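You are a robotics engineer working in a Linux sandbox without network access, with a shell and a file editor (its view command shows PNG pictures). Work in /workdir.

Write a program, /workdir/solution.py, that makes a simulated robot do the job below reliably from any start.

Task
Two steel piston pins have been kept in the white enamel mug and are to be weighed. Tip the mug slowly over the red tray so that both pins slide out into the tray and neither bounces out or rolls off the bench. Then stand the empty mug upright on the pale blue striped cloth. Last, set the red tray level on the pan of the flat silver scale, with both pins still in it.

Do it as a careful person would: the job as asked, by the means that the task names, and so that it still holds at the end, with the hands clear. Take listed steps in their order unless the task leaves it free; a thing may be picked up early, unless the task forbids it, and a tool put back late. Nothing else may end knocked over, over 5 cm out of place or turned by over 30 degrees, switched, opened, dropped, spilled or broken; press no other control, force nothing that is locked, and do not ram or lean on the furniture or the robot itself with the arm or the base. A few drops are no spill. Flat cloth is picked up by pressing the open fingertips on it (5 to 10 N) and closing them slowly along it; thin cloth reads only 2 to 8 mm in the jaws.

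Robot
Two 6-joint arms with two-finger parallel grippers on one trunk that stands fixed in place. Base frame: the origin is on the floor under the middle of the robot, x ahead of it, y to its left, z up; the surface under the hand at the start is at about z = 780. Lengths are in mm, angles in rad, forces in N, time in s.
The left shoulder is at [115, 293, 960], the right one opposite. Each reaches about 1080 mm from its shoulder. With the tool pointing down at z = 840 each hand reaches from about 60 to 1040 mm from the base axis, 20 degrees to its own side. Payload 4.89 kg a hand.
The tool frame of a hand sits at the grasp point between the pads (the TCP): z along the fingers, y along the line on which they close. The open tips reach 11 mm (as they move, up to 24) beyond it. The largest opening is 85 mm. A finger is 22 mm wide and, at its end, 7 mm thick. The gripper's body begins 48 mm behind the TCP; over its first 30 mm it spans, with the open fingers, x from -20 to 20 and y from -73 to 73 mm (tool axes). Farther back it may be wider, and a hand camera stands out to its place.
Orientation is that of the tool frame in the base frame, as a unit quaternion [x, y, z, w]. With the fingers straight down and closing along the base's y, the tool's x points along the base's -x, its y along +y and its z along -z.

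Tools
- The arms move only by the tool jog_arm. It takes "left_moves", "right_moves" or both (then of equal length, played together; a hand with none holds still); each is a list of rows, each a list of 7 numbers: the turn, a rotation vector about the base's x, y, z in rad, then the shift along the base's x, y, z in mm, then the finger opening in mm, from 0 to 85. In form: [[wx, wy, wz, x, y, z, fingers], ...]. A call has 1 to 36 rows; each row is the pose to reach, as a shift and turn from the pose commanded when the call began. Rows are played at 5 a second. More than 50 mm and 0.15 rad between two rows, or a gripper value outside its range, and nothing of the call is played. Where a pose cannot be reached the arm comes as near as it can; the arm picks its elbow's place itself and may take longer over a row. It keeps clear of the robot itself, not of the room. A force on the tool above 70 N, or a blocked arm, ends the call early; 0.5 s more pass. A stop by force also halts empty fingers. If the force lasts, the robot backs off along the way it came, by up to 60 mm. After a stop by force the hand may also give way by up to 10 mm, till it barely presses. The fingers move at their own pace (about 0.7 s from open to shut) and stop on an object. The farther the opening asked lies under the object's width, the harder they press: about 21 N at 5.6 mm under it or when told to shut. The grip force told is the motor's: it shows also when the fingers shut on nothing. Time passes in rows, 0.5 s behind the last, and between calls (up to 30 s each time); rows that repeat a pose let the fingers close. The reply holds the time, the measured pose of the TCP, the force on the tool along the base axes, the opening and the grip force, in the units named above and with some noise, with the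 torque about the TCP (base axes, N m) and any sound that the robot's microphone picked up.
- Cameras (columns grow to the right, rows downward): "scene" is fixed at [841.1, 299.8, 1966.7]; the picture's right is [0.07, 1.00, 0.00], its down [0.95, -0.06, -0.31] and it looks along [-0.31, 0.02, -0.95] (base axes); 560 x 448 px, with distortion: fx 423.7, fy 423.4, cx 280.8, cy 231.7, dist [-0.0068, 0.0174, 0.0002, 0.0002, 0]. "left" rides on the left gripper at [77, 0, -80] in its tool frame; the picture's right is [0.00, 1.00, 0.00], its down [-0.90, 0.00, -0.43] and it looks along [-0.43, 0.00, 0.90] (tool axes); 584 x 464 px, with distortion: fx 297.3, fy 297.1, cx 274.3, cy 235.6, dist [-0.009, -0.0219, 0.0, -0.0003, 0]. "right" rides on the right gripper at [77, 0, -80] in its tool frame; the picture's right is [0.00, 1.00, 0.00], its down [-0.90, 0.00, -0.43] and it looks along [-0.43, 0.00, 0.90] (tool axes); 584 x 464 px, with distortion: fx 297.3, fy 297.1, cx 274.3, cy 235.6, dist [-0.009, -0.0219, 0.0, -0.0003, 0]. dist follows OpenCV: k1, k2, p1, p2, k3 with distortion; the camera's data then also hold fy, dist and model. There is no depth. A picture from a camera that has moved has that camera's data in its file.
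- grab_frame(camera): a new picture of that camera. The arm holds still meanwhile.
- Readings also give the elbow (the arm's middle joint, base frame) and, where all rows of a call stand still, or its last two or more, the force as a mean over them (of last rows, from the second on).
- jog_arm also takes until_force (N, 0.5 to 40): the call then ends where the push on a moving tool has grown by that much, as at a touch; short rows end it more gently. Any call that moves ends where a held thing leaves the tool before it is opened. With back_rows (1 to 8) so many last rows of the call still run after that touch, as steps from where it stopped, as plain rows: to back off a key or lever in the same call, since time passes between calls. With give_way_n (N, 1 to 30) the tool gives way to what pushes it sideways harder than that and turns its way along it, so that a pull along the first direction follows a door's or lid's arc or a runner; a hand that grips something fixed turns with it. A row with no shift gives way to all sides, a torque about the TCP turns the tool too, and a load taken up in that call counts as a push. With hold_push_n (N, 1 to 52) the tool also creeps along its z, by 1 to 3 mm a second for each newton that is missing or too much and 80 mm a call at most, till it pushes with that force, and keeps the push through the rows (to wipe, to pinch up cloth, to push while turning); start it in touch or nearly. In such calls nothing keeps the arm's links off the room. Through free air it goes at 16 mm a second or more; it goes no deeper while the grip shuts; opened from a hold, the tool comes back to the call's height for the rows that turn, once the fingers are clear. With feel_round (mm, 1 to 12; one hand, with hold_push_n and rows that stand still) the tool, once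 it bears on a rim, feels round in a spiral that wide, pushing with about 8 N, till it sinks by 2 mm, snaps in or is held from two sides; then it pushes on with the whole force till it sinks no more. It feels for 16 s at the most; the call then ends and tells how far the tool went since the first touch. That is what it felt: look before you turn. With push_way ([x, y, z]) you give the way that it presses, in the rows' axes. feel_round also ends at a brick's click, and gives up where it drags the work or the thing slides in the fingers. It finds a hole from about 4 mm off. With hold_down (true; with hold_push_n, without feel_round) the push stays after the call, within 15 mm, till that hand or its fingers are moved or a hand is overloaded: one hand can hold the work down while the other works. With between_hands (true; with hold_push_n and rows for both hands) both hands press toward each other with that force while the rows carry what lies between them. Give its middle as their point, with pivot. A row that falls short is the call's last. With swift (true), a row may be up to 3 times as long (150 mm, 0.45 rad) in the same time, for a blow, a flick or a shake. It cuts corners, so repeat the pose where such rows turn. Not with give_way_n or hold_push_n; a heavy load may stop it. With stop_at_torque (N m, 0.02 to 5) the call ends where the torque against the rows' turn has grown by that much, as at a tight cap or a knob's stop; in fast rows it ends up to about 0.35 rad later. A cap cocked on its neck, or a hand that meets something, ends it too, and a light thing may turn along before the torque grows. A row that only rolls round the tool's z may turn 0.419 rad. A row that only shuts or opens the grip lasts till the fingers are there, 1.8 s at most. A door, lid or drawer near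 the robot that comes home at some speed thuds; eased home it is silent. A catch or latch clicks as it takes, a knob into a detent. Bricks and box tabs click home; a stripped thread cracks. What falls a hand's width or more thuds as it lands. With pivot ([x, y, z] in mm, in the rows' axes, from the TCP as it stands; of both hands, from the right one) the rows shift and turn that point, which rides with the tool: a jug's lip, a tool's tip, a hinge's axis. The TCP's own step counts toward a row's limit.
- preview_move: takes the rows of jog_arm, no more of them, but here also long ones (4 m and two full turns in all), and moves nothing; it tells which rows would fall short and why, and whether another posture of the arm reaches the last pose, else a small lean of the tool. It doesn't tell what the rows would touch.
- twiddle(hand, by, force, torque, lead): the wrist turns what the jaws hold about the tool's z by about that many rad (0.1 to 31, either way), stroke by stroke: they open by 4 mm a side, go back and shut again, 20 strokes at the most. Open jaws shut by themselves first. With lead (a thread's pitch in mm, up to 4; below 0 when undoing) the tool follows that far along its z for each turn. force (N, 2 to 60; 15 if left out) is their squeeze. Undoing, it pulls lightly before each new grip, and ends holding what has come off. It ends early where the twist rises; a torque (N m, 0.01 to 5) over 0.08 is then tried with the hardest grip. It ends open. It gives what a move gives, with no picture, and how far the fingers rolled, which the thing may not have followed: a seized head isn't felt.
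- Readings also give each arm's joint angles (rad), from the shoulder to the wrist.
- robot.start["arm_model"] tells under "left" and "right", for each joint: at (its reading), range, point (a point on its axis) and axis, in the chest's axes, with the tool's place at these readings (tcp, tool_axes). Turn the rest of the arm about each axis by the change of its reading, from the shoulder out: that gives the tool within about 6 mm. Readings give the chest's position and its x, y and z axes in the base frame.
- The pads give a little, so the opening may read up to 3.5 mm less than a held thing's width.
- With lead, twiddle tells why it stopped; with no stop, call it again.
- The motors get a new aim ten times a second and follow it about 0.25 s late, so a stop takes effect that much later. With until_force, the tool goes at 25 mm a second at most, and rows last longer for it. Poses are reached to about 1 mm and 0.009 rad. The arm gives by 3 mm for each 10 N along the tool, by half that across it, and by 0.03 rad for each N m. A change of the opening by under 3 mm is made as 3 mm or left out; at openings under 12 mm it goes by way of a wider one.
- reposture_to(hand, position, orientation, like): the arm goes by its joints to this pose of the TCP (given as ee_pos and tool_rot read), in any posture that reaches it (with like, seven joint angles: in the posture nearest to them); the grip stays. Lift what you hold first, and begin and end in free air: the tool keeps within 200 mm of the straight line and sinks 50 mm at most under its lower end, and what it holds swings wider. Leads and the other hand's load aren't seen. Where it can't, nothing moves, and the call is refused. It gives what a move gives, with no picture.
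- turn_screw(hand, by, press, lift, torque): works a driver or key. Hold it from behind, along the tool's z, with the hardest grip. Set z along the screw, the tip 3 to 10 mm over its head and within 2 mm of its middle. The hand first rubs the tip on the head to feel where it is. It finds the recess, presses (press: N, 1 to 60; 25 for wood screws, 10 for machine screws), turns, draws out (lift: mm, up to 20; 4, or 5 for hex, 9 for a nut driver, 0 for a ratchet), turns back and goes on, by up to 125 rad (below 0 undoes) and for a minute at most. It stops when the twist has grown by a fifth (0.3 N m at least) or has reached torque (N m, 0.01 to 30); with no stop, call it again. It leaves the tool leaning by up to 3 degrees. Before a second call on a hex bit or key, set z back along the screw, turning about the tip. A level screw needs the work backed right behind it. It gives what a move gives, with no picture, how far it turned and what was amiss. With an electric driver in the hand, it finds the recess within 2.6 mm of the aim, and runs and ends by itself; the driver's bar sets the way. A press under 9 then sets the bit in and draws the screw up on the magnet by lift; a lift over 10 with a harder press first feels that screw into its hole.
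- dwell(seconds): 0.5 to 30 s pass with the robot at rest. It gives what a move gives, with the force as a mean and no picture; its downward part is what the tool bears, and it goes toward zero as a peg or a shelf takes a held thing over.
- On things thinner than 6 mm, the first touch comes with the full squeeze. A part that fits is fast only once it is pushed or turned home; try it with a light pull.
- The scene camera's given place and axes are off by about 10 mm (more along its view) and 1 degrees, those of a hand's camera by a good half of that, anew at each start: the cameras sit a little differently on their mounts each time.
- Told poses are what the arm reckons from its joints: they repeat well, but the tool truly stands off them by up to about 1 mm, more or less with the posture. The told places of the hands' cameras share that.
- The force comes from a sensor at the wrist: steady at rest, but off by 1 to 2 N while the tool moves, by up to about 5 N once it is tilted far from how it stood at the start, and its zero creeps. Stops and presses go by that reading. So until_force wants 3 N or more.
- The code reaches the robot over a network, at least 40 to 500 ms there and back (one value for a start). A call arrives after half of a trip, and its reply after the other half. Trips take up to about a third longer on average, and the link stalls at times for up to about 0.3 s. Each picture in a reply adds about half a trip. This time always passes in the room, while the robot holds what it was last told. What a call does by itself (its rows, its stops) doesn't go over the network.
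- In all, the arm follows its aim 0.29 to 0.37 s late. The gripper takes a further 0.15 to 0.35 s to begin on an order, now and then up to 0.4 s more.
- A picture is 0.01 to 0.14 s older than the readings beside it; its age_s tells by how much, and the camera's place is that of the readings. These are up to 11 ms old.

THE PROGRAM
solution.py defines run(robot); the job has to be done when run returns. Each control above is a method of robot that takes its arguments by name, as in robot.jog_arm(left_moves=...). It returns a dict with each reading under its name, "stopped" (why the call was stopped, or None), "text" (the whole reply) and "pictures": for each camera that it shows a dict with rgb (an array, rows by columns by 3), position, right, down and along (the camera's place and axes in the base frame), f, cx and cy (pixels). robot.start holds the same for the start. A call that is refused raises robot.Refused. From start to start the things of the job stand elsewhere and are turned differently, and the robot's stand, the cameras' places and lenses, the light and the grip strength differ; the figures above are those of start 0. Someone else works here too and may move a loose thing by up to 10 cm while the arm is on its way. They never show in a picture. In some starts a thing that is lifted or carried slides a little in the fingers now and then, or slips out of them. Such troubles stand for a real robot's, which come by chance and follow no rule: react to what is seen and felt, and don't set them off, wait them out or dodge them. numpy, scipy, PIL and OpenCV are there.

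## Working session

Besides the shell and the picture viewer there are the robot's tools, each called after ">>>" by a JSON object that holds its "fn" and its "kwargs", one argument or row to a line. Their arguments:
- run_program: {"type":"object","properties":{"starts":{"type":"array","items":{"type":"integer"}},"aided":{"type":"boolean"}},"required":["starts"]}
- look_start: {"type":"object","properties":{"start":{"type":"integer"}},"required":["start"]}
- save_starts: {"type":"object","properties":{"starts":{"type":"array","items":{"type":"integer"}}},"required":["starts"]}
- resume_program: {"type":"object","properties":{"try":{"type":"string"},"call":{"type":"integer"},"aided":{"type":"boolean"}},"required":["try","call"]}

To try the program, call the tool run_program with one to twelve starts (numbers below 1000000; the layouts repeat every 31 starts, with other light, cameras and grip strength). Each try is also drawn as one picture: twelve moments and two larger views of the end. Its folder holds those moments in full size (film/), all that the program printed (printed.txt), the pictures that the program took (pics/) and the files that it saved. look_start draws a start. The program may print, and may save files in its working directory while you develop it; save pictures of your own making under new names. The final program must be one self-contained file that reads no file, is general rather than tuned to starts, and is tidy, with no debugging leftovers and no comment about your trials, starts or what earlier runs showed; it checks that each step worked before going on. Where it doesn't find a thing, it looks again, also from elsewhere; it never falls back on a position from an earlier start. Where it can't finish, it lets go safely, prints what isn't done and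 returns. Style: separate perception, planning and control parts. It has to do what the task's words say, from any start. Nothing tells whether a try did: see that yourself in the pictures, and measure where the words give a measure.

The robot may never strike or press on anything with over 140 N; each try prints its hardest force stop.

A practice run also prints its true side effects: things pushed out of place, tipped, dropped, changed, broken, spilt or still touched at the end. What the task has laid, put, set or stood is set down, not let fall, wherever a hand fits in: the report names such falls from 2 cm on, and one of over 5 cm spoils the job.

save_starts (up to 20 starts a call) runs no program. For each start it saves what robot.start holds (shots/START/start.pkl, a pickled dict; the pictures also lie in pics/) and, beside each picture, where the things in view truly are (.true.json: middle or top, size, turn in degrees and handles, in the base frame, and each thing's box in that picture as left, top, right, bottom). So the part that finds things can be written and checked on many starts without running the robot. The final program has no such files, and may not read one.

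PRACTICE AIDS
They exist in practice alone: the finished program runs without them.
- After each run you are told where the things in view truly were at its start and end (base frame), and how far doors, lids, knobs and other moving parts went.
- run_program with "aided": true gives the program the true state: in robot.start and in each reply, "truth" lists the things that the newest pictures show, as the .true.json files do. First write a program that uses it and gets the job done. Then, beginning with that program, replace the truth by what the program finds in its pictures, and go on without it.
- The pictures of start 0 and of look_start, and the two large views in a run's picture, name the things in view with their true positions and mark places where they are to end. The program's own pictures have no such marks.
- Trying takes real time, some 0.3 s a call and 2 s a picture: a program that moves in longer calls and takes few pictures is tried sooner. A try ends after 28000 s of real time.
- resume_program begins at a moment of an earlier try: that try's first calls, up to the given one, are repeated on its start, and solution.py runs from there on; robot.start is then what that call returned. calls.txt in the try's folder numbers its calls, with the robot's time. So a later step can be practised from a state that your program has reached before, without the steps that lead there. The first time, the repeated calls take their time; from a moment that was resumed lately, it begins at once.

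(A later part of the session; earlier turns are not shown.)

```bash
cd /workdir && cat dev/3_act.py
```

```text
# ======================================================================================
# Control
# ======================================================================================

OPEN = 85.0
SHUT = 0.0
ROWS_A_CALL = 30
RIGHT_HAND_PARKED = np.array([420.0, -420.0, 1180.0, 180.0, 0.0, 0.0])
WIDE_VIEWS = [np.array([x, y, 1200.0, 180.0, 0.0, 0.0])
              for x, y in ((430, 400), (430, 680), (430, 120), (700, 380))]
ATTEMPTS = 6


class Setback(Exception):
    """A step did not go as planned."""


def required(result, trouble):
    if result is None:
        raise Setback(trouble)
    return result


class Hand:
    """Moves one hand and keeps its latest readings."""

    def __init__(self, robot, side):
        self.robot, self.side = robot, side
        self.arm = ArmModel(robot.start, side)
        self.opening = OPEN
        self.read(robot.start, 180.0)

    def read(self, reply, heading):
        axes = Rotation.from_quat(reply[f"{self.side}_tool_rot"]).as_matrix()
        self.pose = pose_of(reply[f"{self.side}_ee_pos"], axes, heading)
        self.width = reply[f"{self.side}_grip_width"]
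        self.stance = Stance(self.arm, self.pose, np.array(reply[f"{self.side}_joint angles"])[self.arm.used])

    def play(self, poses, **options):
        """Play one call of rows. Returns why it was stopped, or None."""
        rows = [np.r_[turn_between(self.pose, pose), pose[:3] - self.pose[:3], self.opening].tolist()
                for pose in poses]
        try:
            reply = self.robot.jog_arm(**{f"{self.side}_moves": rows}, **options)
        except self.robot.Refused as refusal:
            raise Setback(f"a move was refused ({refusal})") from refusal
        self.read(reply, poses[len(poses) // 2][3])
        return reply["stopped"]

    def move(self, way, speed=200.0, turn_speed=35.0, **options):
        """Follow the waypoints at so many mm and degrees a second. True if a touch ended the move."""
        poses = between([self.pose, *way], speed / 5, turn_speed / 5)
        for first in range(0, len(poses), ROWS_A_CALL):
            part = poses[first:first + ROWS_A_CALL]
            stopped = self.play(part, **options)
            if stopped and options:
                return True
            if stopped:
                raise Setback(stopped)
            if np.linalg.norm(self.pose[:3] - part[-1][:3]) > 8 or np.linalg.norm(turn_between(self.pose, part[-1])) > 0.1:
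                raise Setback("the hand fell short of its aim")
        return False

    def feel_to(self, goal, force, speed=20.0):
        """Go slowly to the goal. True if something was touched on the way."""
        return self.move([goal], speed, 10.0, until_force=force)

    def grip(self, opening):
        self.opening = opening
        self.play([self.pose])

    def load(self):
        """The downward force on the hand at rest, with the sensor's own offset."""
        reply = self.robot.dwell(seconds=0.8)
        self.read(reply, self.pose[3])
        return -reply[f"{self.side}_contact_force"][2]

    def lower_until_borne(self, goal, force):
        """Lower what is held until the surface under it takes weight off the hand."""
        hanging = self.load()
        for _ in range(4):
            touched = self.feel_to(goal, force, 12.0)
            if self.load() < hanging - 0.6 or not touched:
                return

    def withdraw(self):
        """Draw the fingers back: level at first, out from under a rim, then along themselves."""
        level = shifted(self.pose, np.r_[-28 * np.sin(np.radians(self.pose[4])) * direction(self.pose[3]), 0])
        self.move([level, backed_off(level, 65)], 50.0)


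class Scout:
    """Takes the hand camera where it is needed and remembers where the things were last seen."""

    def __init__(self, robot, hand):
        self.robot, self.hand = robot, hand
        self.mount = None
        self.mug = self.tray = self.cloth = self.scale = None
        self.picture = None

    def look_whole(self):
        self.picture = self.robot.grab_frame(camera="left")["pictures"]["left"]
        return View(self.picture, self.mount)

    def look(self, blockers=()):
        self.look_whole()
        return self.look_again(blockers)

    def look_again(self, blockers=()):
        """The latest picture, with the fingers and the given parts masked."""
        fingers = [from_tool(part, self.hand.pose) for part in gripper_parts(self.hand.width)]
        return View(self.picture, self.mount, [*fingers, *blockers])

    def look_at(self, thing, z, headings, distance):
        route = plan_look(self.hand.stance, np.r_[thing.xy, z], headings, distance)
        self.hand.move(required(route, "no view of the place can be reached"))
        return self.look()

    def wide_views(self):
        for pose in WIDE_VIEWS:
            route = plan_route(self.hand.stance, pose)
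            if route:
                self.hand.move(route)
                yield self.look()
            yield View(self.robot.grab_frame(camera="scene")["pictures"]["scene"])

    def locate(self, name, last, spot, inspect):
        """Inspect the place where a thing was last seen, then those spotted in wide views."""
        spotted = (guess for view in self.wide_views() for guess in spot(view))
        for guess in chain([last], spotted):
            for _ in range(3):
                if guess is None or not plan_look(self.hand.stance, np.r_[guess.xy, BENCH], [270], 300):
                    break
                found = inspect(guess)
                if found is not None and found.distance(guess) < 35:
                    return found
                guess = found
        raise Setback(f"the {name} was not found")

    def locate_mug(self, distance=250.0):
        self.mug = self.locate("mug", self.mug, mug_guesses, lambda guess: find_mug(
            self.look_at(guess, BENCH + MUG_HEIGHT, [270], distance), guess, self.cloth))

    def locate_tray(self):
        def inspect(guess):
            surface = self.surface_under(guess)
            view = self.look_at(guess, surface + 20, [guess.yaw, guess.yaw + 180], 290)
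            return find_tray(view, guess, surface)

        self.tray = self.locate("tray", self.tray, lambda view: [tray_guess(view)], inspect)

    def locate_cloth(self):
        self.cloth = self.locate("cloth", self.cloth, lambda view: [find_cloth(view)], lambda guess: find_cloth(
            self.look_at(guess, BENCH, [270], 380), guess))

    def locate_scale(self):
        self.scale = self.locate("scale", self.scale, lambda view: [find_scale(view)], lambda guess: find_scale(
            self.look_at(guess, SCALE_TOP, [guess.yaw + 90, guess.yaw - 90], 300), guess))

    def surface_under(self, tray):
        on_scale = self.scale is not None and box_distance(self.scale.to_local(tray.xy), SCALE_HALF) < 0
        return SCALE_TOP if on_scale else BENCH

    def survey(self):
        """Find everything roughly, then learn how the camera sits from three views of the mug."""
        self.mount = None
        view = next(self.wide_views())
        self.tray, self.cloth, self.scale = tray_guess(view), find_cloth(view), find_scale(view)
        self.mug = next(iter(mug_guesses(view)), None)
        self.locate_mug(300.0)
        sightings = [sight_mug(self.look_again(), self.mug.xy)]
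        for heading, distance in ((140, 260), (250, 200)):
            view = self.look_at(self.mug, BENCH + MUG_HEIGHT, [heading], distance)
            sightings.append(sight_mug(view, self.mug.xy))
        mount, misfit = calibrate([required(one, "the mug has left its place") for one in sightings])
        if misfit > 0.8:
            raise Setback("the views of the mug disagree")
        self.mount = mount
        if self.cloth is None:
            self.locate_cloth()


class MugWork:
    """Takes, tips and stands the mug. grip tells how it sits in the fingers, and is None without it."""

    def __init__(self, hand, scout):
        self.hand, self.scout = hand, scout
        self.grip = None

    def take(self):
        hand, scout = self.hand, self.scout
        scout.locate_mug()
        grip, route = required(plan_mug_grasp(hand.stance, scout.mug, scout.tray), "the mug is out of reach")
        hand.grip(OPEN)
        hand.move(route)
        fit = required(sight_mug(scout.look(), scout.mug.xy), "the mug has left its place")
        scout.mug = replace(scout.mug, xy=fit.values[:2])
        pose = standing_pose(grip, scout.mug.xy, route[-1][3])
        hand.move([backed_off(pose, 70), backed_off(pose, 45)], 80.0)
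        self.close_on(grip, pose)

    def close_on(self, grip, pose):
        """Ease the open fingers round the mug, shut them and lift it."""
        hand = self.hand
        if hand.feel_to(pose, 8.0):
            if np.linalg.norm(hand.pose[:3] - pose[:3]) > 5:
                raise Setback("the fingers met something on their way round the mug")
            pose = backed_off(hand.pose, 1.5)
            hand.move([pose])
        seen = required(sight_held_mug(self.scout.look_whole(), hand.pose, grip), "the mug is not between the fingers")
        if np.linalg.norm(seen.tcp - grip.tcp) > 8:
            raise Setback("the mug has left its place")
        hand.grip(SHUT)
        if abs(hand.width - 2 * MUG_RADIUS) > 4:
            raise Setback("the fingers did not shut on the mug's body")
        self.grip = seen
        hand.move([shifted(pose, 20 * Z)], 25.0)
        hand.move([shifted(pose, MUG_CARRY * Z)], 60.0)
        self.watch()

    def watch(self):
        """See how the mug sits in the fingers now. Returns the view past it."""
        seen = sight_held_mug(self.scout.look_whole(), self.hand.pose, self.grip)
        if seen is None and self.hand.width < MUG_RADIUS:
            raise Setback("the mug has left the fingers")
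        self.grip = seen or self.grip
        return self.scout.look_again(held_mug_parts(self.grip, self.hand.pose))

    def hover_over_tray(self):
        """Bring the mug over the tray, following the tray if it is not where it was. Returns the pour."""
        for _ in range(4):
            tray = self.scout.tray
            pour, route = required(plan_pour(self.hand.stance, self.grip, tray), "the tray is out of reach")
            self.hand.move(route[:1], 110.0, 20.0)
            self.hand.move(route[1:], 80.0, 20.0)
            view = self.watch()
            guess = required(tray_guess(view, tray), "the tray has left its place")
            seen = sight_tray(view, tray) or sight_tray(view, guess)
            self.scout.tray = seen or guess
            if seen is not None and seen.distance(tray) < 12 and abs(seen.yaw - tray.yaw) < 6:
                return pour
        raise Setback("the tray cannot be made out under the mug")

    def tip(self, pour, most, least_height):
        """Tip the mug slowly with its lip low in the tray, then draw it up off the pins."""
        hand, tray = self.hand, self.scout.tray
        hand.move([pour.pose(self.grip, tray, POUR_BEGINS - 8, 75.0)], 50.0, 14.0)
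        self.watch()
        hand.move([pour.pose(self.grip, tray, POUR_BEGINS, least_height)], 30.0, 8.0)
        for tilts in np.array_split(np.arange(POUR_BEGINS + 1, most + 1, 2.0), 3):
            self.watch()
            way = [pour.pose(self.grip, tray, tilt, least_height) for tilt in tilts]
            while way and not hand.stance.after(way):
                way.pop()
            hand.move(way, 25.0, 3.5)
        hand.move([shifted(hand.pose, 60 * Z)], 30.0)
        hand.move([pour.hover(self.grip, tray)], 80.0, 25.0)
        self.watch()

    def is_empty(self):
        return mug_is_empty(View(self.scout.picture, self.scout.mount), self.hand.pose, self.grip)

    def pour(self):
        """Tip the pins into the tray; if one stays behind, tip again and farther."""
        self.scout.locate_tray()
        self.take()
        for most, least_height in ((POUR_ENDS, LIP_LOWEST), (POUR_UTMOST, LIP_OVER_PINS)):
            pour = self.hover_over_tray()
            if self.grip.tcp[0] < -16:
                raise Setback("the mug has slid to the fingertips")
            if not self.is_empty():
                self.tip(pour, most, least_height)
            if self.is_empty():
                return
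        raise Setback("the pins did not both come out")

    def set_down(self, xy):
        """Stand the mug at this place and open the fingers, low enough to be free of its rim."""
        hand = self.hand
        route, most_pitch = required(plan_standing(hand.stance, self.grip, xy), "the mug's place is out of reach")
        heading = route[-1][3]
        hand.move(route, 110.0, 30.0)
        self.watch()
        hand.move([standing_pose(self.grip, xy, heading, 25.0, most_pitch)], 60.0, 15.0)
        self.watch()
        hand.lower_until_borne(standing_pose(self.grip, xy, heading, -6.0, most_pitch), 4.0)
        self.scout.mug = Thing(xy, heading + self.grip.handle)
        self.grip = None
        hand.grip(OPEN)
        low = standing_pose(nominal_grip(CARRY_PITCH, 0), xy, heading)[2]
        hand.feel_to(shifted(hand.pose, min(low - hand.pose[2], 0.0) * Z), 8.0)
        hand.withdraw()

    def stand_on_cloth(self):
        hand, scout = self.hand, self.scout
        if self.grip is None and self.stands_on_cloth():
            return
        if self.grip is None:
            self.take()
        hand.move(plan_look_past_mug(hand.stance, scout.cloth.xy) or [], 110.0, 30.0)
        scout.cloth = find_cloth(self.watch(), scout.cloth) or scout.cloth
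        self.set_down(scout.cloth.xy)
        if not self.stands_on_cloth():
            raise Setback("the mug does not stand well on the cloth")

    def stands_on_cloth(self):
        scout = self.scout
        scout.locate_mug(330.0)
        cloth = find_cloth(scout.look_again(standing_mug_parts(scout.mug)), scout.cloth)
        if cloth is None:
            scout.locate_cloth()
        scout.cloth = cloth or scout.cloth
        return scout.mug.distance(scout.cloth) < CLOTH_HALF - MUG_RADIUS - 20

    def put_back(self):
        """Stand a held mug where it came from; remember one that has left the fingers as under them."""
        hand = self.hand
        if self.grip is not None and hand.width > MUG_RADIUS:
            self.set_down(self.scout.mug.xy)
        elif self.grip is not None:
            self.scout.mug = Thing(hand.pose[:2], hand.pose[3] + self.grip.handle)
        self.grip = None


class TrayWork:
    """Carries the tray to the scale. grip tells how it is held, and is None while it stands free."""

    def __init__(self, hand, scout):
        self.hand, self.scout = hand, scout
        self.grip = None

    def inspect(self):
        """Find the tray from above. Returns that view, the height it stands at and the pins in it."""
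        scout = self.scout
        scout.locate_tray()
        view, surface = scout.look_again(), scout.surface_under(scout.tray)
        return view, surface, find_pins(view, scout.tray, surface)

    def close_on(self, grip, route, surface):
        hand, scout = self.hand, self.scout
        hand.grip(TRAY_OPENING)
        hand.move(route)
        view = scout.look()
        seen = sight_tray(view, scout.tray, surface) or tray_guess(view, scout.tray, surface)
        if seen is None or seen.distance(scout.tray) > 12:
            raise Setback("the tray has left its place")
        if hand.feel_to(grip.pose(scout.tray, surface), 6.0):
            raise Setback("the fingers met something on their way down the tray's wall")
        hand.grip(SHUT)
        if not self.in_hand() or self.hangs():
            raise Setback("the fingers did not shut on the tray's wall")
        self.grip = grip

    def in_hand(self):
        return self.hand.width > 1.5

    def hangs(self):
        """A tray that has slid down to its rim swings there and prises the fingers apart."""
        return self.hand.width > 6.5

    def check_hold(self):
        if not self.in_hand() or self.hangs():
            raise Setback("the tray has slid in the fingers")

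    def roll_pins_aside(self, grip, route, surface, slope):
        """Raise one wall a little by its top, so that the pins roll to the other wall."""
        shallow = replace(grip, height=TRAY_GRIP_SHALLOW)
        self.close_on(shallow, route, surface)
        self.hand.move([shallow.pose(self.scout.tray, surface, slope)], 10.0, 5.0)
        self.hand.load()
        self.hand.move([shallow.pose(self.scout.tray, surface)], 10.0, 5.0)
        self.release()

    def take(self):
        """Grip the tray at its balance point and lift it. Returns its place on the pan."""
        hand, scout = self.hand, self.scout
        for slope in (6.0, 10.0, None):
            view, surface, pins = self.inspect()
            clutter = {side: clutter_beside(view, scout.tray, side) for side in (1, -1)}
            grip, route, place = required(plan_tray_grasp(hand.stance, scout.tray, surface, pins, scout.scale, clutter),
                                          "the tray is out of reach")
            unsettled = slope == 6.0 and balance_shift(pins, grip) > 15
            if slope is None or not (unsettled or pins_in_the_way(pins, grip)):
                break
            self.roll_pins_aside(grip, route, surface, slope)
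        self.close_on(grip, route, surface)
        hand.move([grip.pose(scout.tray, surface, TRAY_SLOPE + 1)], 10.0, 4.0)
        hand.load()
        for height, speed in ((surface + 15, 15.0), (TRAY_CARRY, 60.0)):
            hand.move([grip.pose(scout.tray, height, TRAY_SLOPE)], speed, 5.0)
            self.check_hold()
        return place

    def carry_to_pan(self, place):
        """Stop beside the place, where a corner of the scale shows past the tray. Returns the place as seen."""
        hand, scout, grip = self.hand, self.scout, self.grip
        beside = [replace(place, xy=place.to_base([0.0, -grip.side * aside])) for aside in (70.0, 35.0, 0.0)]
        halt = required(next((one for one in beside if hand.stance.after([grip.pose(one, TRAY_CARRY, TRAY_SLOPE)])), None),
                        "the scale is out of reach")
        hand.move([grip.pose(halt, TRAY_CARRY, TRAY_SLOPE)], 100.0, 18.0)
        scout.scale = required(sight_scale(scout.look(tray_parts(halt, TRAY_CARRY - 5, 8.0)), scout.scale),
                               "the scale has left its place")
        return min(pan_places(scout.scale), key=lambda one: abs(one.yaw - place.yaw))

    def set_down(self, place, surface):
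        hand, grip = self.hand, self.grip
        over = grip.pose(place, TRAY_CARRY_HANGING if self.hangs() else TRAY_CARRY, TRAY_SLOPE)
        if np.linalg.norm(over[:2] - hand.pose[:2]) > 20:
            hand.move([np.r_[hand.pose[:2], over[2], hand.pose[3:]], over], 100.0, 18.0)
        if not self.hangs():
            hand.move([grip.pose(place, surface + 40, TRAY_SLOPE)], 50.0, 5.0)
        if self.hangs():
            hand.move(grip.laying_down(place, surface), 30.0, 5.0)
        hand.lower_until_borne(grip.pose(place, surface - 8), 6.0)
        self.scout.tray = place
        self.release()

    def release(self):
        self.grip = None
        self.hand.grip(TRAY_OPENING)
        self.hand.move([shifted(self.hand.pose, 65 * Z)], 60.0)

    def set_on_scale(self):
        scout = self.scout
        if scout.surface_under(scout.tray) == BENCH:
            scout.locate_scale()
        self.set_down(self.carry_to_pan(self.take()), SCALE_TOP)
        self.hand.grip(OPEN)
        _, surface, pins = self.inspect()
        scout.scale = sight_scale(scout.look_again(tray_parts(scout.tray, surface, 2.0)), scout.scale) or scout.scale
        place = pan_places(scout.scale)[0]
        if scout.tray.distance(place) > 15 or abs(wrap(scout.tray.yaw - place.yaw, 180)) > 12:
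            raise Setback("the tray does not stand well on the pan")
        if len(pins) < 2:
            print(f"Only {len(pins)} of the two pins can be seen in the tray.")

    def put_back(self):
        """Set a held tray where it came from; remember one that has left the fingers as under them."""
        scout = self.scout
        if self.grip is not None and self.in_hand():
            self.set_down(scout.tray, scout.surface_under(scout.tray))
        elif self.grip is not None:
            scout.tray = self.grip.tray_under(self.hand.pose)
        self.grip = None


class Job:
    """Runs the steps in their order. After a setback it puts down what it holds and tries again."""

    def __init__(self, robot):
        self.right = Hand(robot, "right")
        self.hand = Hand(robot, "left")
        self.scout = Scout(robot, self.hand)
        self.mug = MugWork(self.hand, self.scout)
        self.tray = TrayWork(self.hand, self.scout)

    def prepare(self):
        self.right.move([RIGHT_HAND_PARKED])
        self.scout.survey()

    def let_go(self):
        """Put back what is held and take the hand up and away."""
        hand = self.hand
        for _ in range(3):
            try:
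                hand.load()
                self.mug.put_back()
                self.tray.put_back()
                if hand.pose[2] < CLUTTER_TOP:
                    hand.grip(max(hand.opening, min(hand.width + 13, OPEN)))
                    hand.withdraw()
                hand.move([shifted(hand.pose, max(BENCH + 170 - hand.pose[2], 0) * Z)], 100.0)
                hand.grip(OPEN)
                return True
            except Setback as setback:
                print(f"While letting go: {setback}.")
        return False

    def attempt(self, step):
        for _ in range(ATTEMPTS):
            try:
                step()
                return True
            except Setback as setback:
                print(f"Setback: {setback}.")
                if not self.let_go():
                    break
        return False

    def run(self):
        steps = [("finding the things", self.prepare),
                 ("tipping the pins into the tray", self.mug.pour),
                 ("standing the mug on the cloth", self.mug.stand_on_cloth),
                 ("setting the tray on the scale", self.tray.set_on_scale)]
        for number, (_, step) in enumerate(steps):
            if not self.attempt(step):
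                print("Not done: " + "; ".join(name for name, _ in steps[number:]) + ".")
                return
        print("Done.")


def run(robot):
    Job(robot).run()
```

```bash
cd /workdir && cat dev/2_plan.py
```

```text
# ======================================================================================
# Planning
# ======================================================================================

ELBOW_MOST = 2.735
TRAVEL_Z = BENCH + 220.0
MUG_CARRY = TRAY_HEIGHT + 40.0
CARRY_PITCH = 68.0
POUR_BEGINS = 95.0
POUR_ENDS = 122.0
POUR_UTMOST = 136.0
LIP_LOWEST = 29.0
LIP_OVER_PINS = 40.0
TRAY_CARRY = CLUTTER_TOP + 30.0
TRAY_CARRY_HANGING = TRAY_CARRY + 65.0
TRAY_GRIP_DEEP = 32.0
TRAY_GRIP_SHALLOW = 57.0
TRAY_OPENING = 17.0
TRAY_SLOPE = 3.0
PIN_SHARE = PIN_WEIGHT / (2 * PIN_WEIGHT + TRAY_WEIGHT)


def between(poses, step, turn_step):
    """Poses along the straight legs through the given ones, without the first."""
    out = []
    for a, b in zip(poses, poses[1:]):
        count = int(np.ceil(max(np.linalg.norm(b[:3] - a[:3]) / step,
                                np.linalg.norm(b[3:] - a[3:]) / turn_step, 1e-6)))
        out += [a + (b - a) * k / count for k in range(1, count + 1)]
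    return out


class ArmModel:
    """Kinematics of one arm, to tell beforehand whether a path can be followed."""

    def __init__(self, start, side):
        model = start["arm_model"][side]
        chest, origin = np.array(start["chest axes"]).T, np.array(start["chest position"])
        self.used = [i for i, axis in enumerate(model["axis"]) if np.linalg.norm(axis) > 0.5]
        self.home = np.array(model["at"])[self.used]
        self.limits = np.array(model["range"])[self.used]
        self.points = np.array(model["point"])[self.used] @ chest.T + origin
        axes = np.array(model["axis"])[self.used] @ chest.T
        self.axes = axes / np.linalg.norm(axes, axis=1)[:, None]
        self.tcp = chest @ model["tcp"] + origin
        self.tool = Rotation.from_matrix(chest @ np.array(model["tool_axes"]).T).as_matrix()

    def forward(self, joints):
        rotation, shift, points, axes = np.eye(3), np.zeros(3), [], []
        for point, axis, angle in zip(self.points, self.axes, np.degrees(joints - self.home)):
            points.append(rotation @ point + shift)
            axes.append(rotation @ axis)
            rotation = rotation @ turn(axis, angle)
            shift = points[-1] - rotation @ point
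        return np.array(points), np.array(axes), rotation @ self.tcp + shift, rotation @ self.tool

    def solve(self, pose, joints):
        """Joint angles near the given ones for the pose; None if cramped or out of reach."""
        wanted = tool_axes(pose)
        for _ in range(12):
            points, axes, tcp, tool = self.forward(joints)
            error = np.r_[(pose[:3] - tcp) / 300, Rotation.from_matrix(wanted @ tool.T).as_rotvec()]
            if np.abs(error).max() < 4e-3:
                return joints if self.at_ease(joints, points, tcp) else None
            jacobian = np.hstack([np.cross(axes, tcp - points) / 300, axes]).T
            step = np.linalg.solve(jacobian.T @ jacobian + 1e-4 * np.eye(6), jacobian.T @ error)
            joints = joints + step * min(1.0, 0.5 / np.abs(step).max())
        return None

    def at_ease(self, joints, points, tcp):
        hand = np.linspace(points[5], tcp, 5)
        return bool(np.all((joints > self.limits[:, 0] + 0.04) & (joints < self.limits[:, 1] - 0.04))
                    and joints[2] < ELBOW_MOST
                    and abs(np.sin(joints[4])) > 0.2
                    and points[3:5, 2].min() > CLUTTER_TOP + 40
                    and np.linalg.norm(hand - points[1], axis=1).min() > 165
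                    and np.linalg.norm(hand[:, :2] - points[0, :2], axis=1).min() > 215)

    def follow(self, poses, joints):
        """Joint angles at the end of the path, or None if it cannot be followed."""
        for pose in between(poses, 80.0, 15.0):
            joints = self.solve(pose, joints)
            if joints is None:
                return None
        return joints

    def headings(self, heading, xy):
        """The heading, give or take a full turn, as the wrist can take it over this place."""
        middle = bearing(xy[:2] - self.points[0, :2]) + 195.0
        nearest = middle + wrap(heading - middle)
        return [h for h in (nearest, nearest - 360, nearest + 360) if abs(h - middle) < 215]


@dataclass
class Stance:
    """The arm as it stands, from where every plan begins."""
    arm: ArmModel
    pose: np.ndarray
    joints: np.ndarray

    def after(self, poses):
        """The stance at the end of this path, or None if it cannot be followed."""
        joints = self.arm.follow([self.pose, *poses], self.joints)
        return None if joints is None else Stance(self.arm, poses[-1], joints)


def plan_route(stance, goal, then=(), height=TRAVEL_Z):
    """Waypoints over the clutter to the goal such that the poses after it can be followed too."""
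    up, over = stance.pose.copy(), goal.copy()
    up[2], over[2] = max(up[2], height), max(over[2], height)
    plumb = np.array([1, 1, 1, 1, 0, 0])
    outside = (up + over) / 2 * plumb
    outside[0] += 120.0
    for via in ([], [up * plumb, over * plumb], [outside]):
        route = [up, *via, over, goal]
        if stance.after([*route, *then]):
            return route
    return None


def viewpoint(target, heading, distance, slant):
    """Pose from which the hand camera sees the target above the fingers, slant off plumb."""
    pose = np.array([0, 0, 0, heading, slant + CAMERA_LEAN - 14.0, 0], float)
    sight = np.r_[np.sin(np.radians(slant)) * direction(heading), -np.cos(np.radians(slant))]
    pose[:3] = target - distance * sight - tool_axes(pose) @ CAMERA_PLACE
    return pose


def plan_look(stance, target, headings, distance):
    """A route to a view of the target, as nearly plumb and along one of the headings as can be."""
    leeway = product((0, 12, -12, 24), (0, 20, -20, 45, -45, 90, -90))
    for slant, swing in sorted(leeway, key=lambda pair: 2 * abs(pair[0]) + abs(pair[1])):
        choices = [h for heading in headings for h in stance.arm.headings(heading + swing, target)]
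        for heading in sorted(choices, key=lambda h: abs(h - stance.pose[3])):
            route = plan_route(stance, viewpoint(target, heading, distance, slant), height=BENCH + 190)
            if route:
                return route
    return None


def nominal_grip(pitch, handle):
    """Round the body, low enough to pass under the rim and short enough to spare the palm."""
    fingers = tool_axes([0, 0, 0, 0, pitch, 0])[:, 2]
    middle, near_rim = np.array([0.0, 0.0, 49.0]), np.array([-MUG_RIM, 0.0, MUG_HEIGHT])
    return MugGrip(middle - ((middle - near_rim) @ fingers - 46.0) * fingers, pitch, handle)


def mug_pose(grip, point, place, heading, tilt):
    """Tool pose that brings a point of the held mug to a place, the mug tipped forward by tilt."""
    tcp = place + turn(Z, heading) @ turn(Y, tilt) @ (grip.tcp - point)
    return np.r_[tcp, heading, grip.pitch - tilt, 0.0]


def standing_pose(grip, xy, heading, lift=0.0, most_pitch=CARRY_PITCH):
    """Tool pose for the mug over a place. A mug that has swung in the fingers leans on its far edge."""
    edge = np.r_[xy + MUG_RADIUS * direction(heading), BENCH + lift]
    return mug_pose(grip, MUG_RADIUS * X, edge, heading, max(grip.pitch - most_pitch, 0.0))


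def backed_off(pose, distance):
    return shifted(pose, -distance * tool_axes(pose)[:, 2])


def hand_points(opening):
    """Points on the outside of the gripper, its camera and its mount, in the tool frame."""
    camera = CAMERA_PLACE + grid((-14, 14), (-22, 0, 22), (-25, 8))
    mount = [circle(55, z) for z in (-80, -88, -96, -104, -120, -150, -190)]
    return np.vstack(gripper_parts(opening) + mount + [camera])


def plan_mug_grasp(stance, mug, tray):
    """A grip with the handle pointing away from the palm, and the route to just short of it."""
    for handle, pitch in product((0, 18, -18, 36, -36, 52, -52), (68, 62, 56)):
        grip = nominal_grip(pitch, handle)
        for heading in stance.arm.headings(mug.yaw - handle, mug.xy):
            pose = standing_pose(grip, mug.xy, heading)
            swept = np.vstack([from_tool(hand_points(85), backed_off(pose, k)) for k in (0, 15, 30, 45)])
            near_tray = box_distance(tray.to_local(swept), TRAY_RIM) < 10
            if np.any(near_tray & (swept[:, 2] < BENCH + TRAY_HEIGHT + 5)):
                continue
            route = plan_route(stance, backed_off(pose, 80), [pose, shifted(pose, MUG_CARRY * Z)], BENCH + 170)
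            if route:
                return grip, route
    return None


def carrying_headings(stance, xy):
    return [heading for wanted in (stance.pose[3], 270, 255, 240, 225, 285, 200, 150, 90)
            for heading in stance.arm.headings(wanted, xy)]


def plan_carry(stance, goal, then=()):
    """A low route for the held mug to the goal such that the poses after it can be followed too."""
    up = stance.pose.copy()
    up[2] = max(up[2], goal[2])
    turned = np.r_[up[:3], goal[3], up[4:]]
    routes = ([up, turned, np.r_[up[:3], goal[3:]], goal], [up, turned, goal], [up, goal])
    return next((route for route in routes if stance.after([*route, *then])), None)


def plan_look_past_mug(stance, xy):
    """A route to a pose from which the camera sees this place beyond the held mug."""
    for heading in sorted(carrying_headings(stance, xy), key=lambda h: abs(h - 265)):
        route = plan_carry(stance, np.r_[xy - 290.0 * direction(heading), BENCH + 150.0, heading, 50.0, 0.0])
        if route:
            return route
    return None


def plan_standing(stance, grip, xy):
    """A route that carries the mug over a place, and the most pitch for setting it down there."""
    for most_pitch, heading in product((80, 74, CARRY_PITCH, 60), carrying_headings(stance, xy)):
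        over = standing_pose(grip, xy, heading, MUG_CARRY, min(most_pitch, CARRY_PITCH))
        down = standing_pose(grip, xy, heading, -6.0, most_pitch)
        route = plan_carry(stance, over, [down, backed_off(down, 80)])
        if route:
            return route, most_pitch
    return None


@dataclass
class Pour:
    """A way of pouring: its direction, and how far the mug is turned about its own axis."""
    heading: float
    spin: float

    def lip_on_bench(self, grip, tray, tilt):
        """Tool pose that would put the lip on the bench, so far short of the tray's middle that the pins land there."""
        mug_axes = turn(Z, self.heading) @ turn(Y, tilt) @ turn(Z, self.spin)
        lip = np.r_[MUG_RIM * direction(-self.spin), MUG_HEIGHT]
        place = np.r_[tray.xy - 30.0 * direction(self.heading), BENCH]
        axes = mug_axes @ tool_axes([0, 0, 0, 0, grip.pitch, 0])
        return pose_of(place + mug_axes @ (grip.tcp - lip), axes, self.heading)

    def lip_height(self, grip, tray, tilt):
        """How low the lip can go at this tilt with mug and hand clear of the tray."""
        pose = self.lip_on_bench(grip, tray, tilt)
        mug = np.vstack(held_mug_parts(grip, pose))
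        inside = box_distance(tray.to_local(mug), TRAY_INSIDE) < -7
        mug_needs = np.where(inside, TRAY_FLOOR, TRAY_HEIGHT) - mug[:, 2]
        hand_needs = TRAY_HEIGHT - from_tool(hand_points(2 * MUG_RADIUS), pose)[:, 2]
        return max(BENCH + max(mug_needs.max(), hand_needs.max()) + 5, LIP_LOWEST)

    def pose(self, grip, tray, tilt, least=0.0):
        return shifted(self.lip_on_bench(grip, tray, tilt), max(self.lip_height(grip, tray, tilt), least) * Z)

    def hover(self, grip, tray):
        """The hand hangs over the tray where it sees the far end, and the pins still stay in the mug."""
        heading = self.lip_on_bench(grip, tray, POUR_BEGINS)[3]
        xy = tray.xy + 15.0 * direction(self.heading)
        return np.r_[xy, BENCH + 185.0, heading, max(grip.pitch - 70.0, 0.0), 0.0]


def plan_pour(stance, grip, tray):
    """Pour from low down and along the tray, as nearly as the wrist allows. Also the route to the hover."""
    def drawback(pour):
        skew = wrap(pour.heading - tray.yaw, 180)
        return (pour.lip_height(grip, tray, 110) + abs(skew) / 3 + abs(pour.spin) / 5
                + abs(pour.heading - stance.pose[3]) / 100)

    skews = [0] + [sign * skew for skew in (8, 16, 24, 34, 46, 60, 80) for sign in (1, -1)]
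    pours = [Pour(heading, spin) for end, skew, spin in product((0, 180), skews, (0, 15, -15, 28, -28))
             for heading in stance.arm.headings(tray.yaw + end + skew, tray.xy)]
    for pour in sorted(pours, key=drawback):
        hover = pour.hover(grip, tray)
        plumb = np.r_[hover[:3], stance.pose[3], hover[4:]]
        level = np.r_[tray.xy, stance.pose[2:]]
        for route in ([level, plumb, hover], [plumb, hover]):
            arrived = stance.after(route)
            if arrived:
                tipping = [pour.pose(grip, tray, tilt) for tilt in (POUR_BEGINS, 110, POUR_ENDS + 4)]
                if arrived.after([*tipping, shifted(tipping[-1], 60 * Z), hover]):
                    return pour, route
                break
    return None


@dataclass
class TrayGrip:
    """The hand on a long wall of the tray: the place along it, which wall, how deep, how turned."""
    along: float
    side: int
    height: float
    swing: float
    pitch: float

    def pose(self, tray, surface, slope=0.0):
        """Tool pose for the tray on a surface, the held wall raised by tilting about the far edge."""
        hinge = np.array([self.along, -self.side * TRAY_RIM[1], 0.0])
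        held = np.array([self.along, self.side * TRAY_WALL, self.height + abs(self.pitch) / 10])
        tilt = turn(X, self.side * slope)
        axes = turn(Z, tray.yaw) @ tilt @ tool_axes([0, 0, 0, self.swing, self.pitch, 0])
        return pose_of(tray.to_base(hinge + tilt @ (held - hinge)) + surface * Z, axes, tray.yaw + self.swing)

    def tray_under(self, pose):
        yaw = pose[3] - self.swing
        return Thing(Thing(pose[:2], yaw).to_base([-self.along, -self.side * TRAY_WALL]), yaw)

    def laying_down(self, tray, surface):
        """The arc on which a tray that hangs by its rim is laid flat about its far edge."""
        by_rim, upright = replace(self, height=TRAY_HEIGHT + 22), self.pose(tray, surface)[3:]
        return [np.r_[by_rim.pose(tray, surface, slope)[:3], upright] for slope in (45, 35, 25, 15, 6)]


def pins_in_the_way(pins, grip):
    """Whether a pin lies where the inner finger goes, or stands where its knuckle does."""
    def in_the_way(pin):
        axis = pin.to_base(grid([0] if pin.on_end else np.linspace(-1, 1, 7) * PIN_LENGTH / 2, [0]))
        return any(abs(x - grip.along) < 30 and grip.side * y > (0 if pin.on_end else 26) for x, y in axis)

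    return any(in_the_way(pin) for pin in pins)


def balance_shift(pins, grip):
    """How far the balance point may move along the tray when askew pins roll to the far wall."""
    def drift(pin):
        way = grip.side * pin.xy[1] + TRAY_INSIDE[1] - 2 * PIN_RADIUS
        return np.clip(way * np.tan(np.radians(pin.yaw)), -70, 70)

    return abs(sum(drift(pin) for pin in pins if not pin.on_end)) * PIN_SHARE


def pan_places(scale):
    """The ways the tray can stand on the pan: across the scale, so that the display stays free."""
    return [Thing(scale.to_base([PAN_OFFSET, 0.0]), scale.yaw + 90 + 180 * k) for k in range(-4, 5)]


def plan_tray_grasp(stance, tray, surface, pins, scale, clutter):
    """A grip at the balance point, the route to just above it, and the place on the pan."""
    along = sum(pin.xy[0] for pin in pins) * PIN_SHARE
    grips = [TrayGrip(along, side, TRAY_GRIP_DEEP, heading - tray.yaw, pitch)
             for side, flip, pitch in product((1, -1), (0, 180), (0, 15, -12, 28))
             for heading in stance.arm.headings(tray.yaw + flip, tray.xy)]

    def drawback(grip):
        return (abs(grip.pitch) / 10 + 2.0 * (clutter[grip.side] > 0.6) + pins_in_the_way(pins, grip)
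                + abs(tray.yaw + grip.swing - stance.pose[3]) / 400)

    for grip in sorted(grips, key=drawback):
        lifted = grip.pose(tray, TRAY_CARRY, TRAY_SLOPE)
        route = plan_route(stance, grip.pose(tray, surface + 60), [grip.pose(tray, surface), lifted], BENCH + 150)
        if route is None:
            continue
        holding = stance.after([*route, lifted])
        for place in sorted(pan_places(scale), key=lambda one: abs(one.yaw - tray.yaw))[:3]:
            if holding.after([grip.pose(place, TRAY_CARRY + 10, TRAY_SLOPE), grip.pose(place, SCALE_TOP - 8)]):
                return grip, route, place
    return None
```

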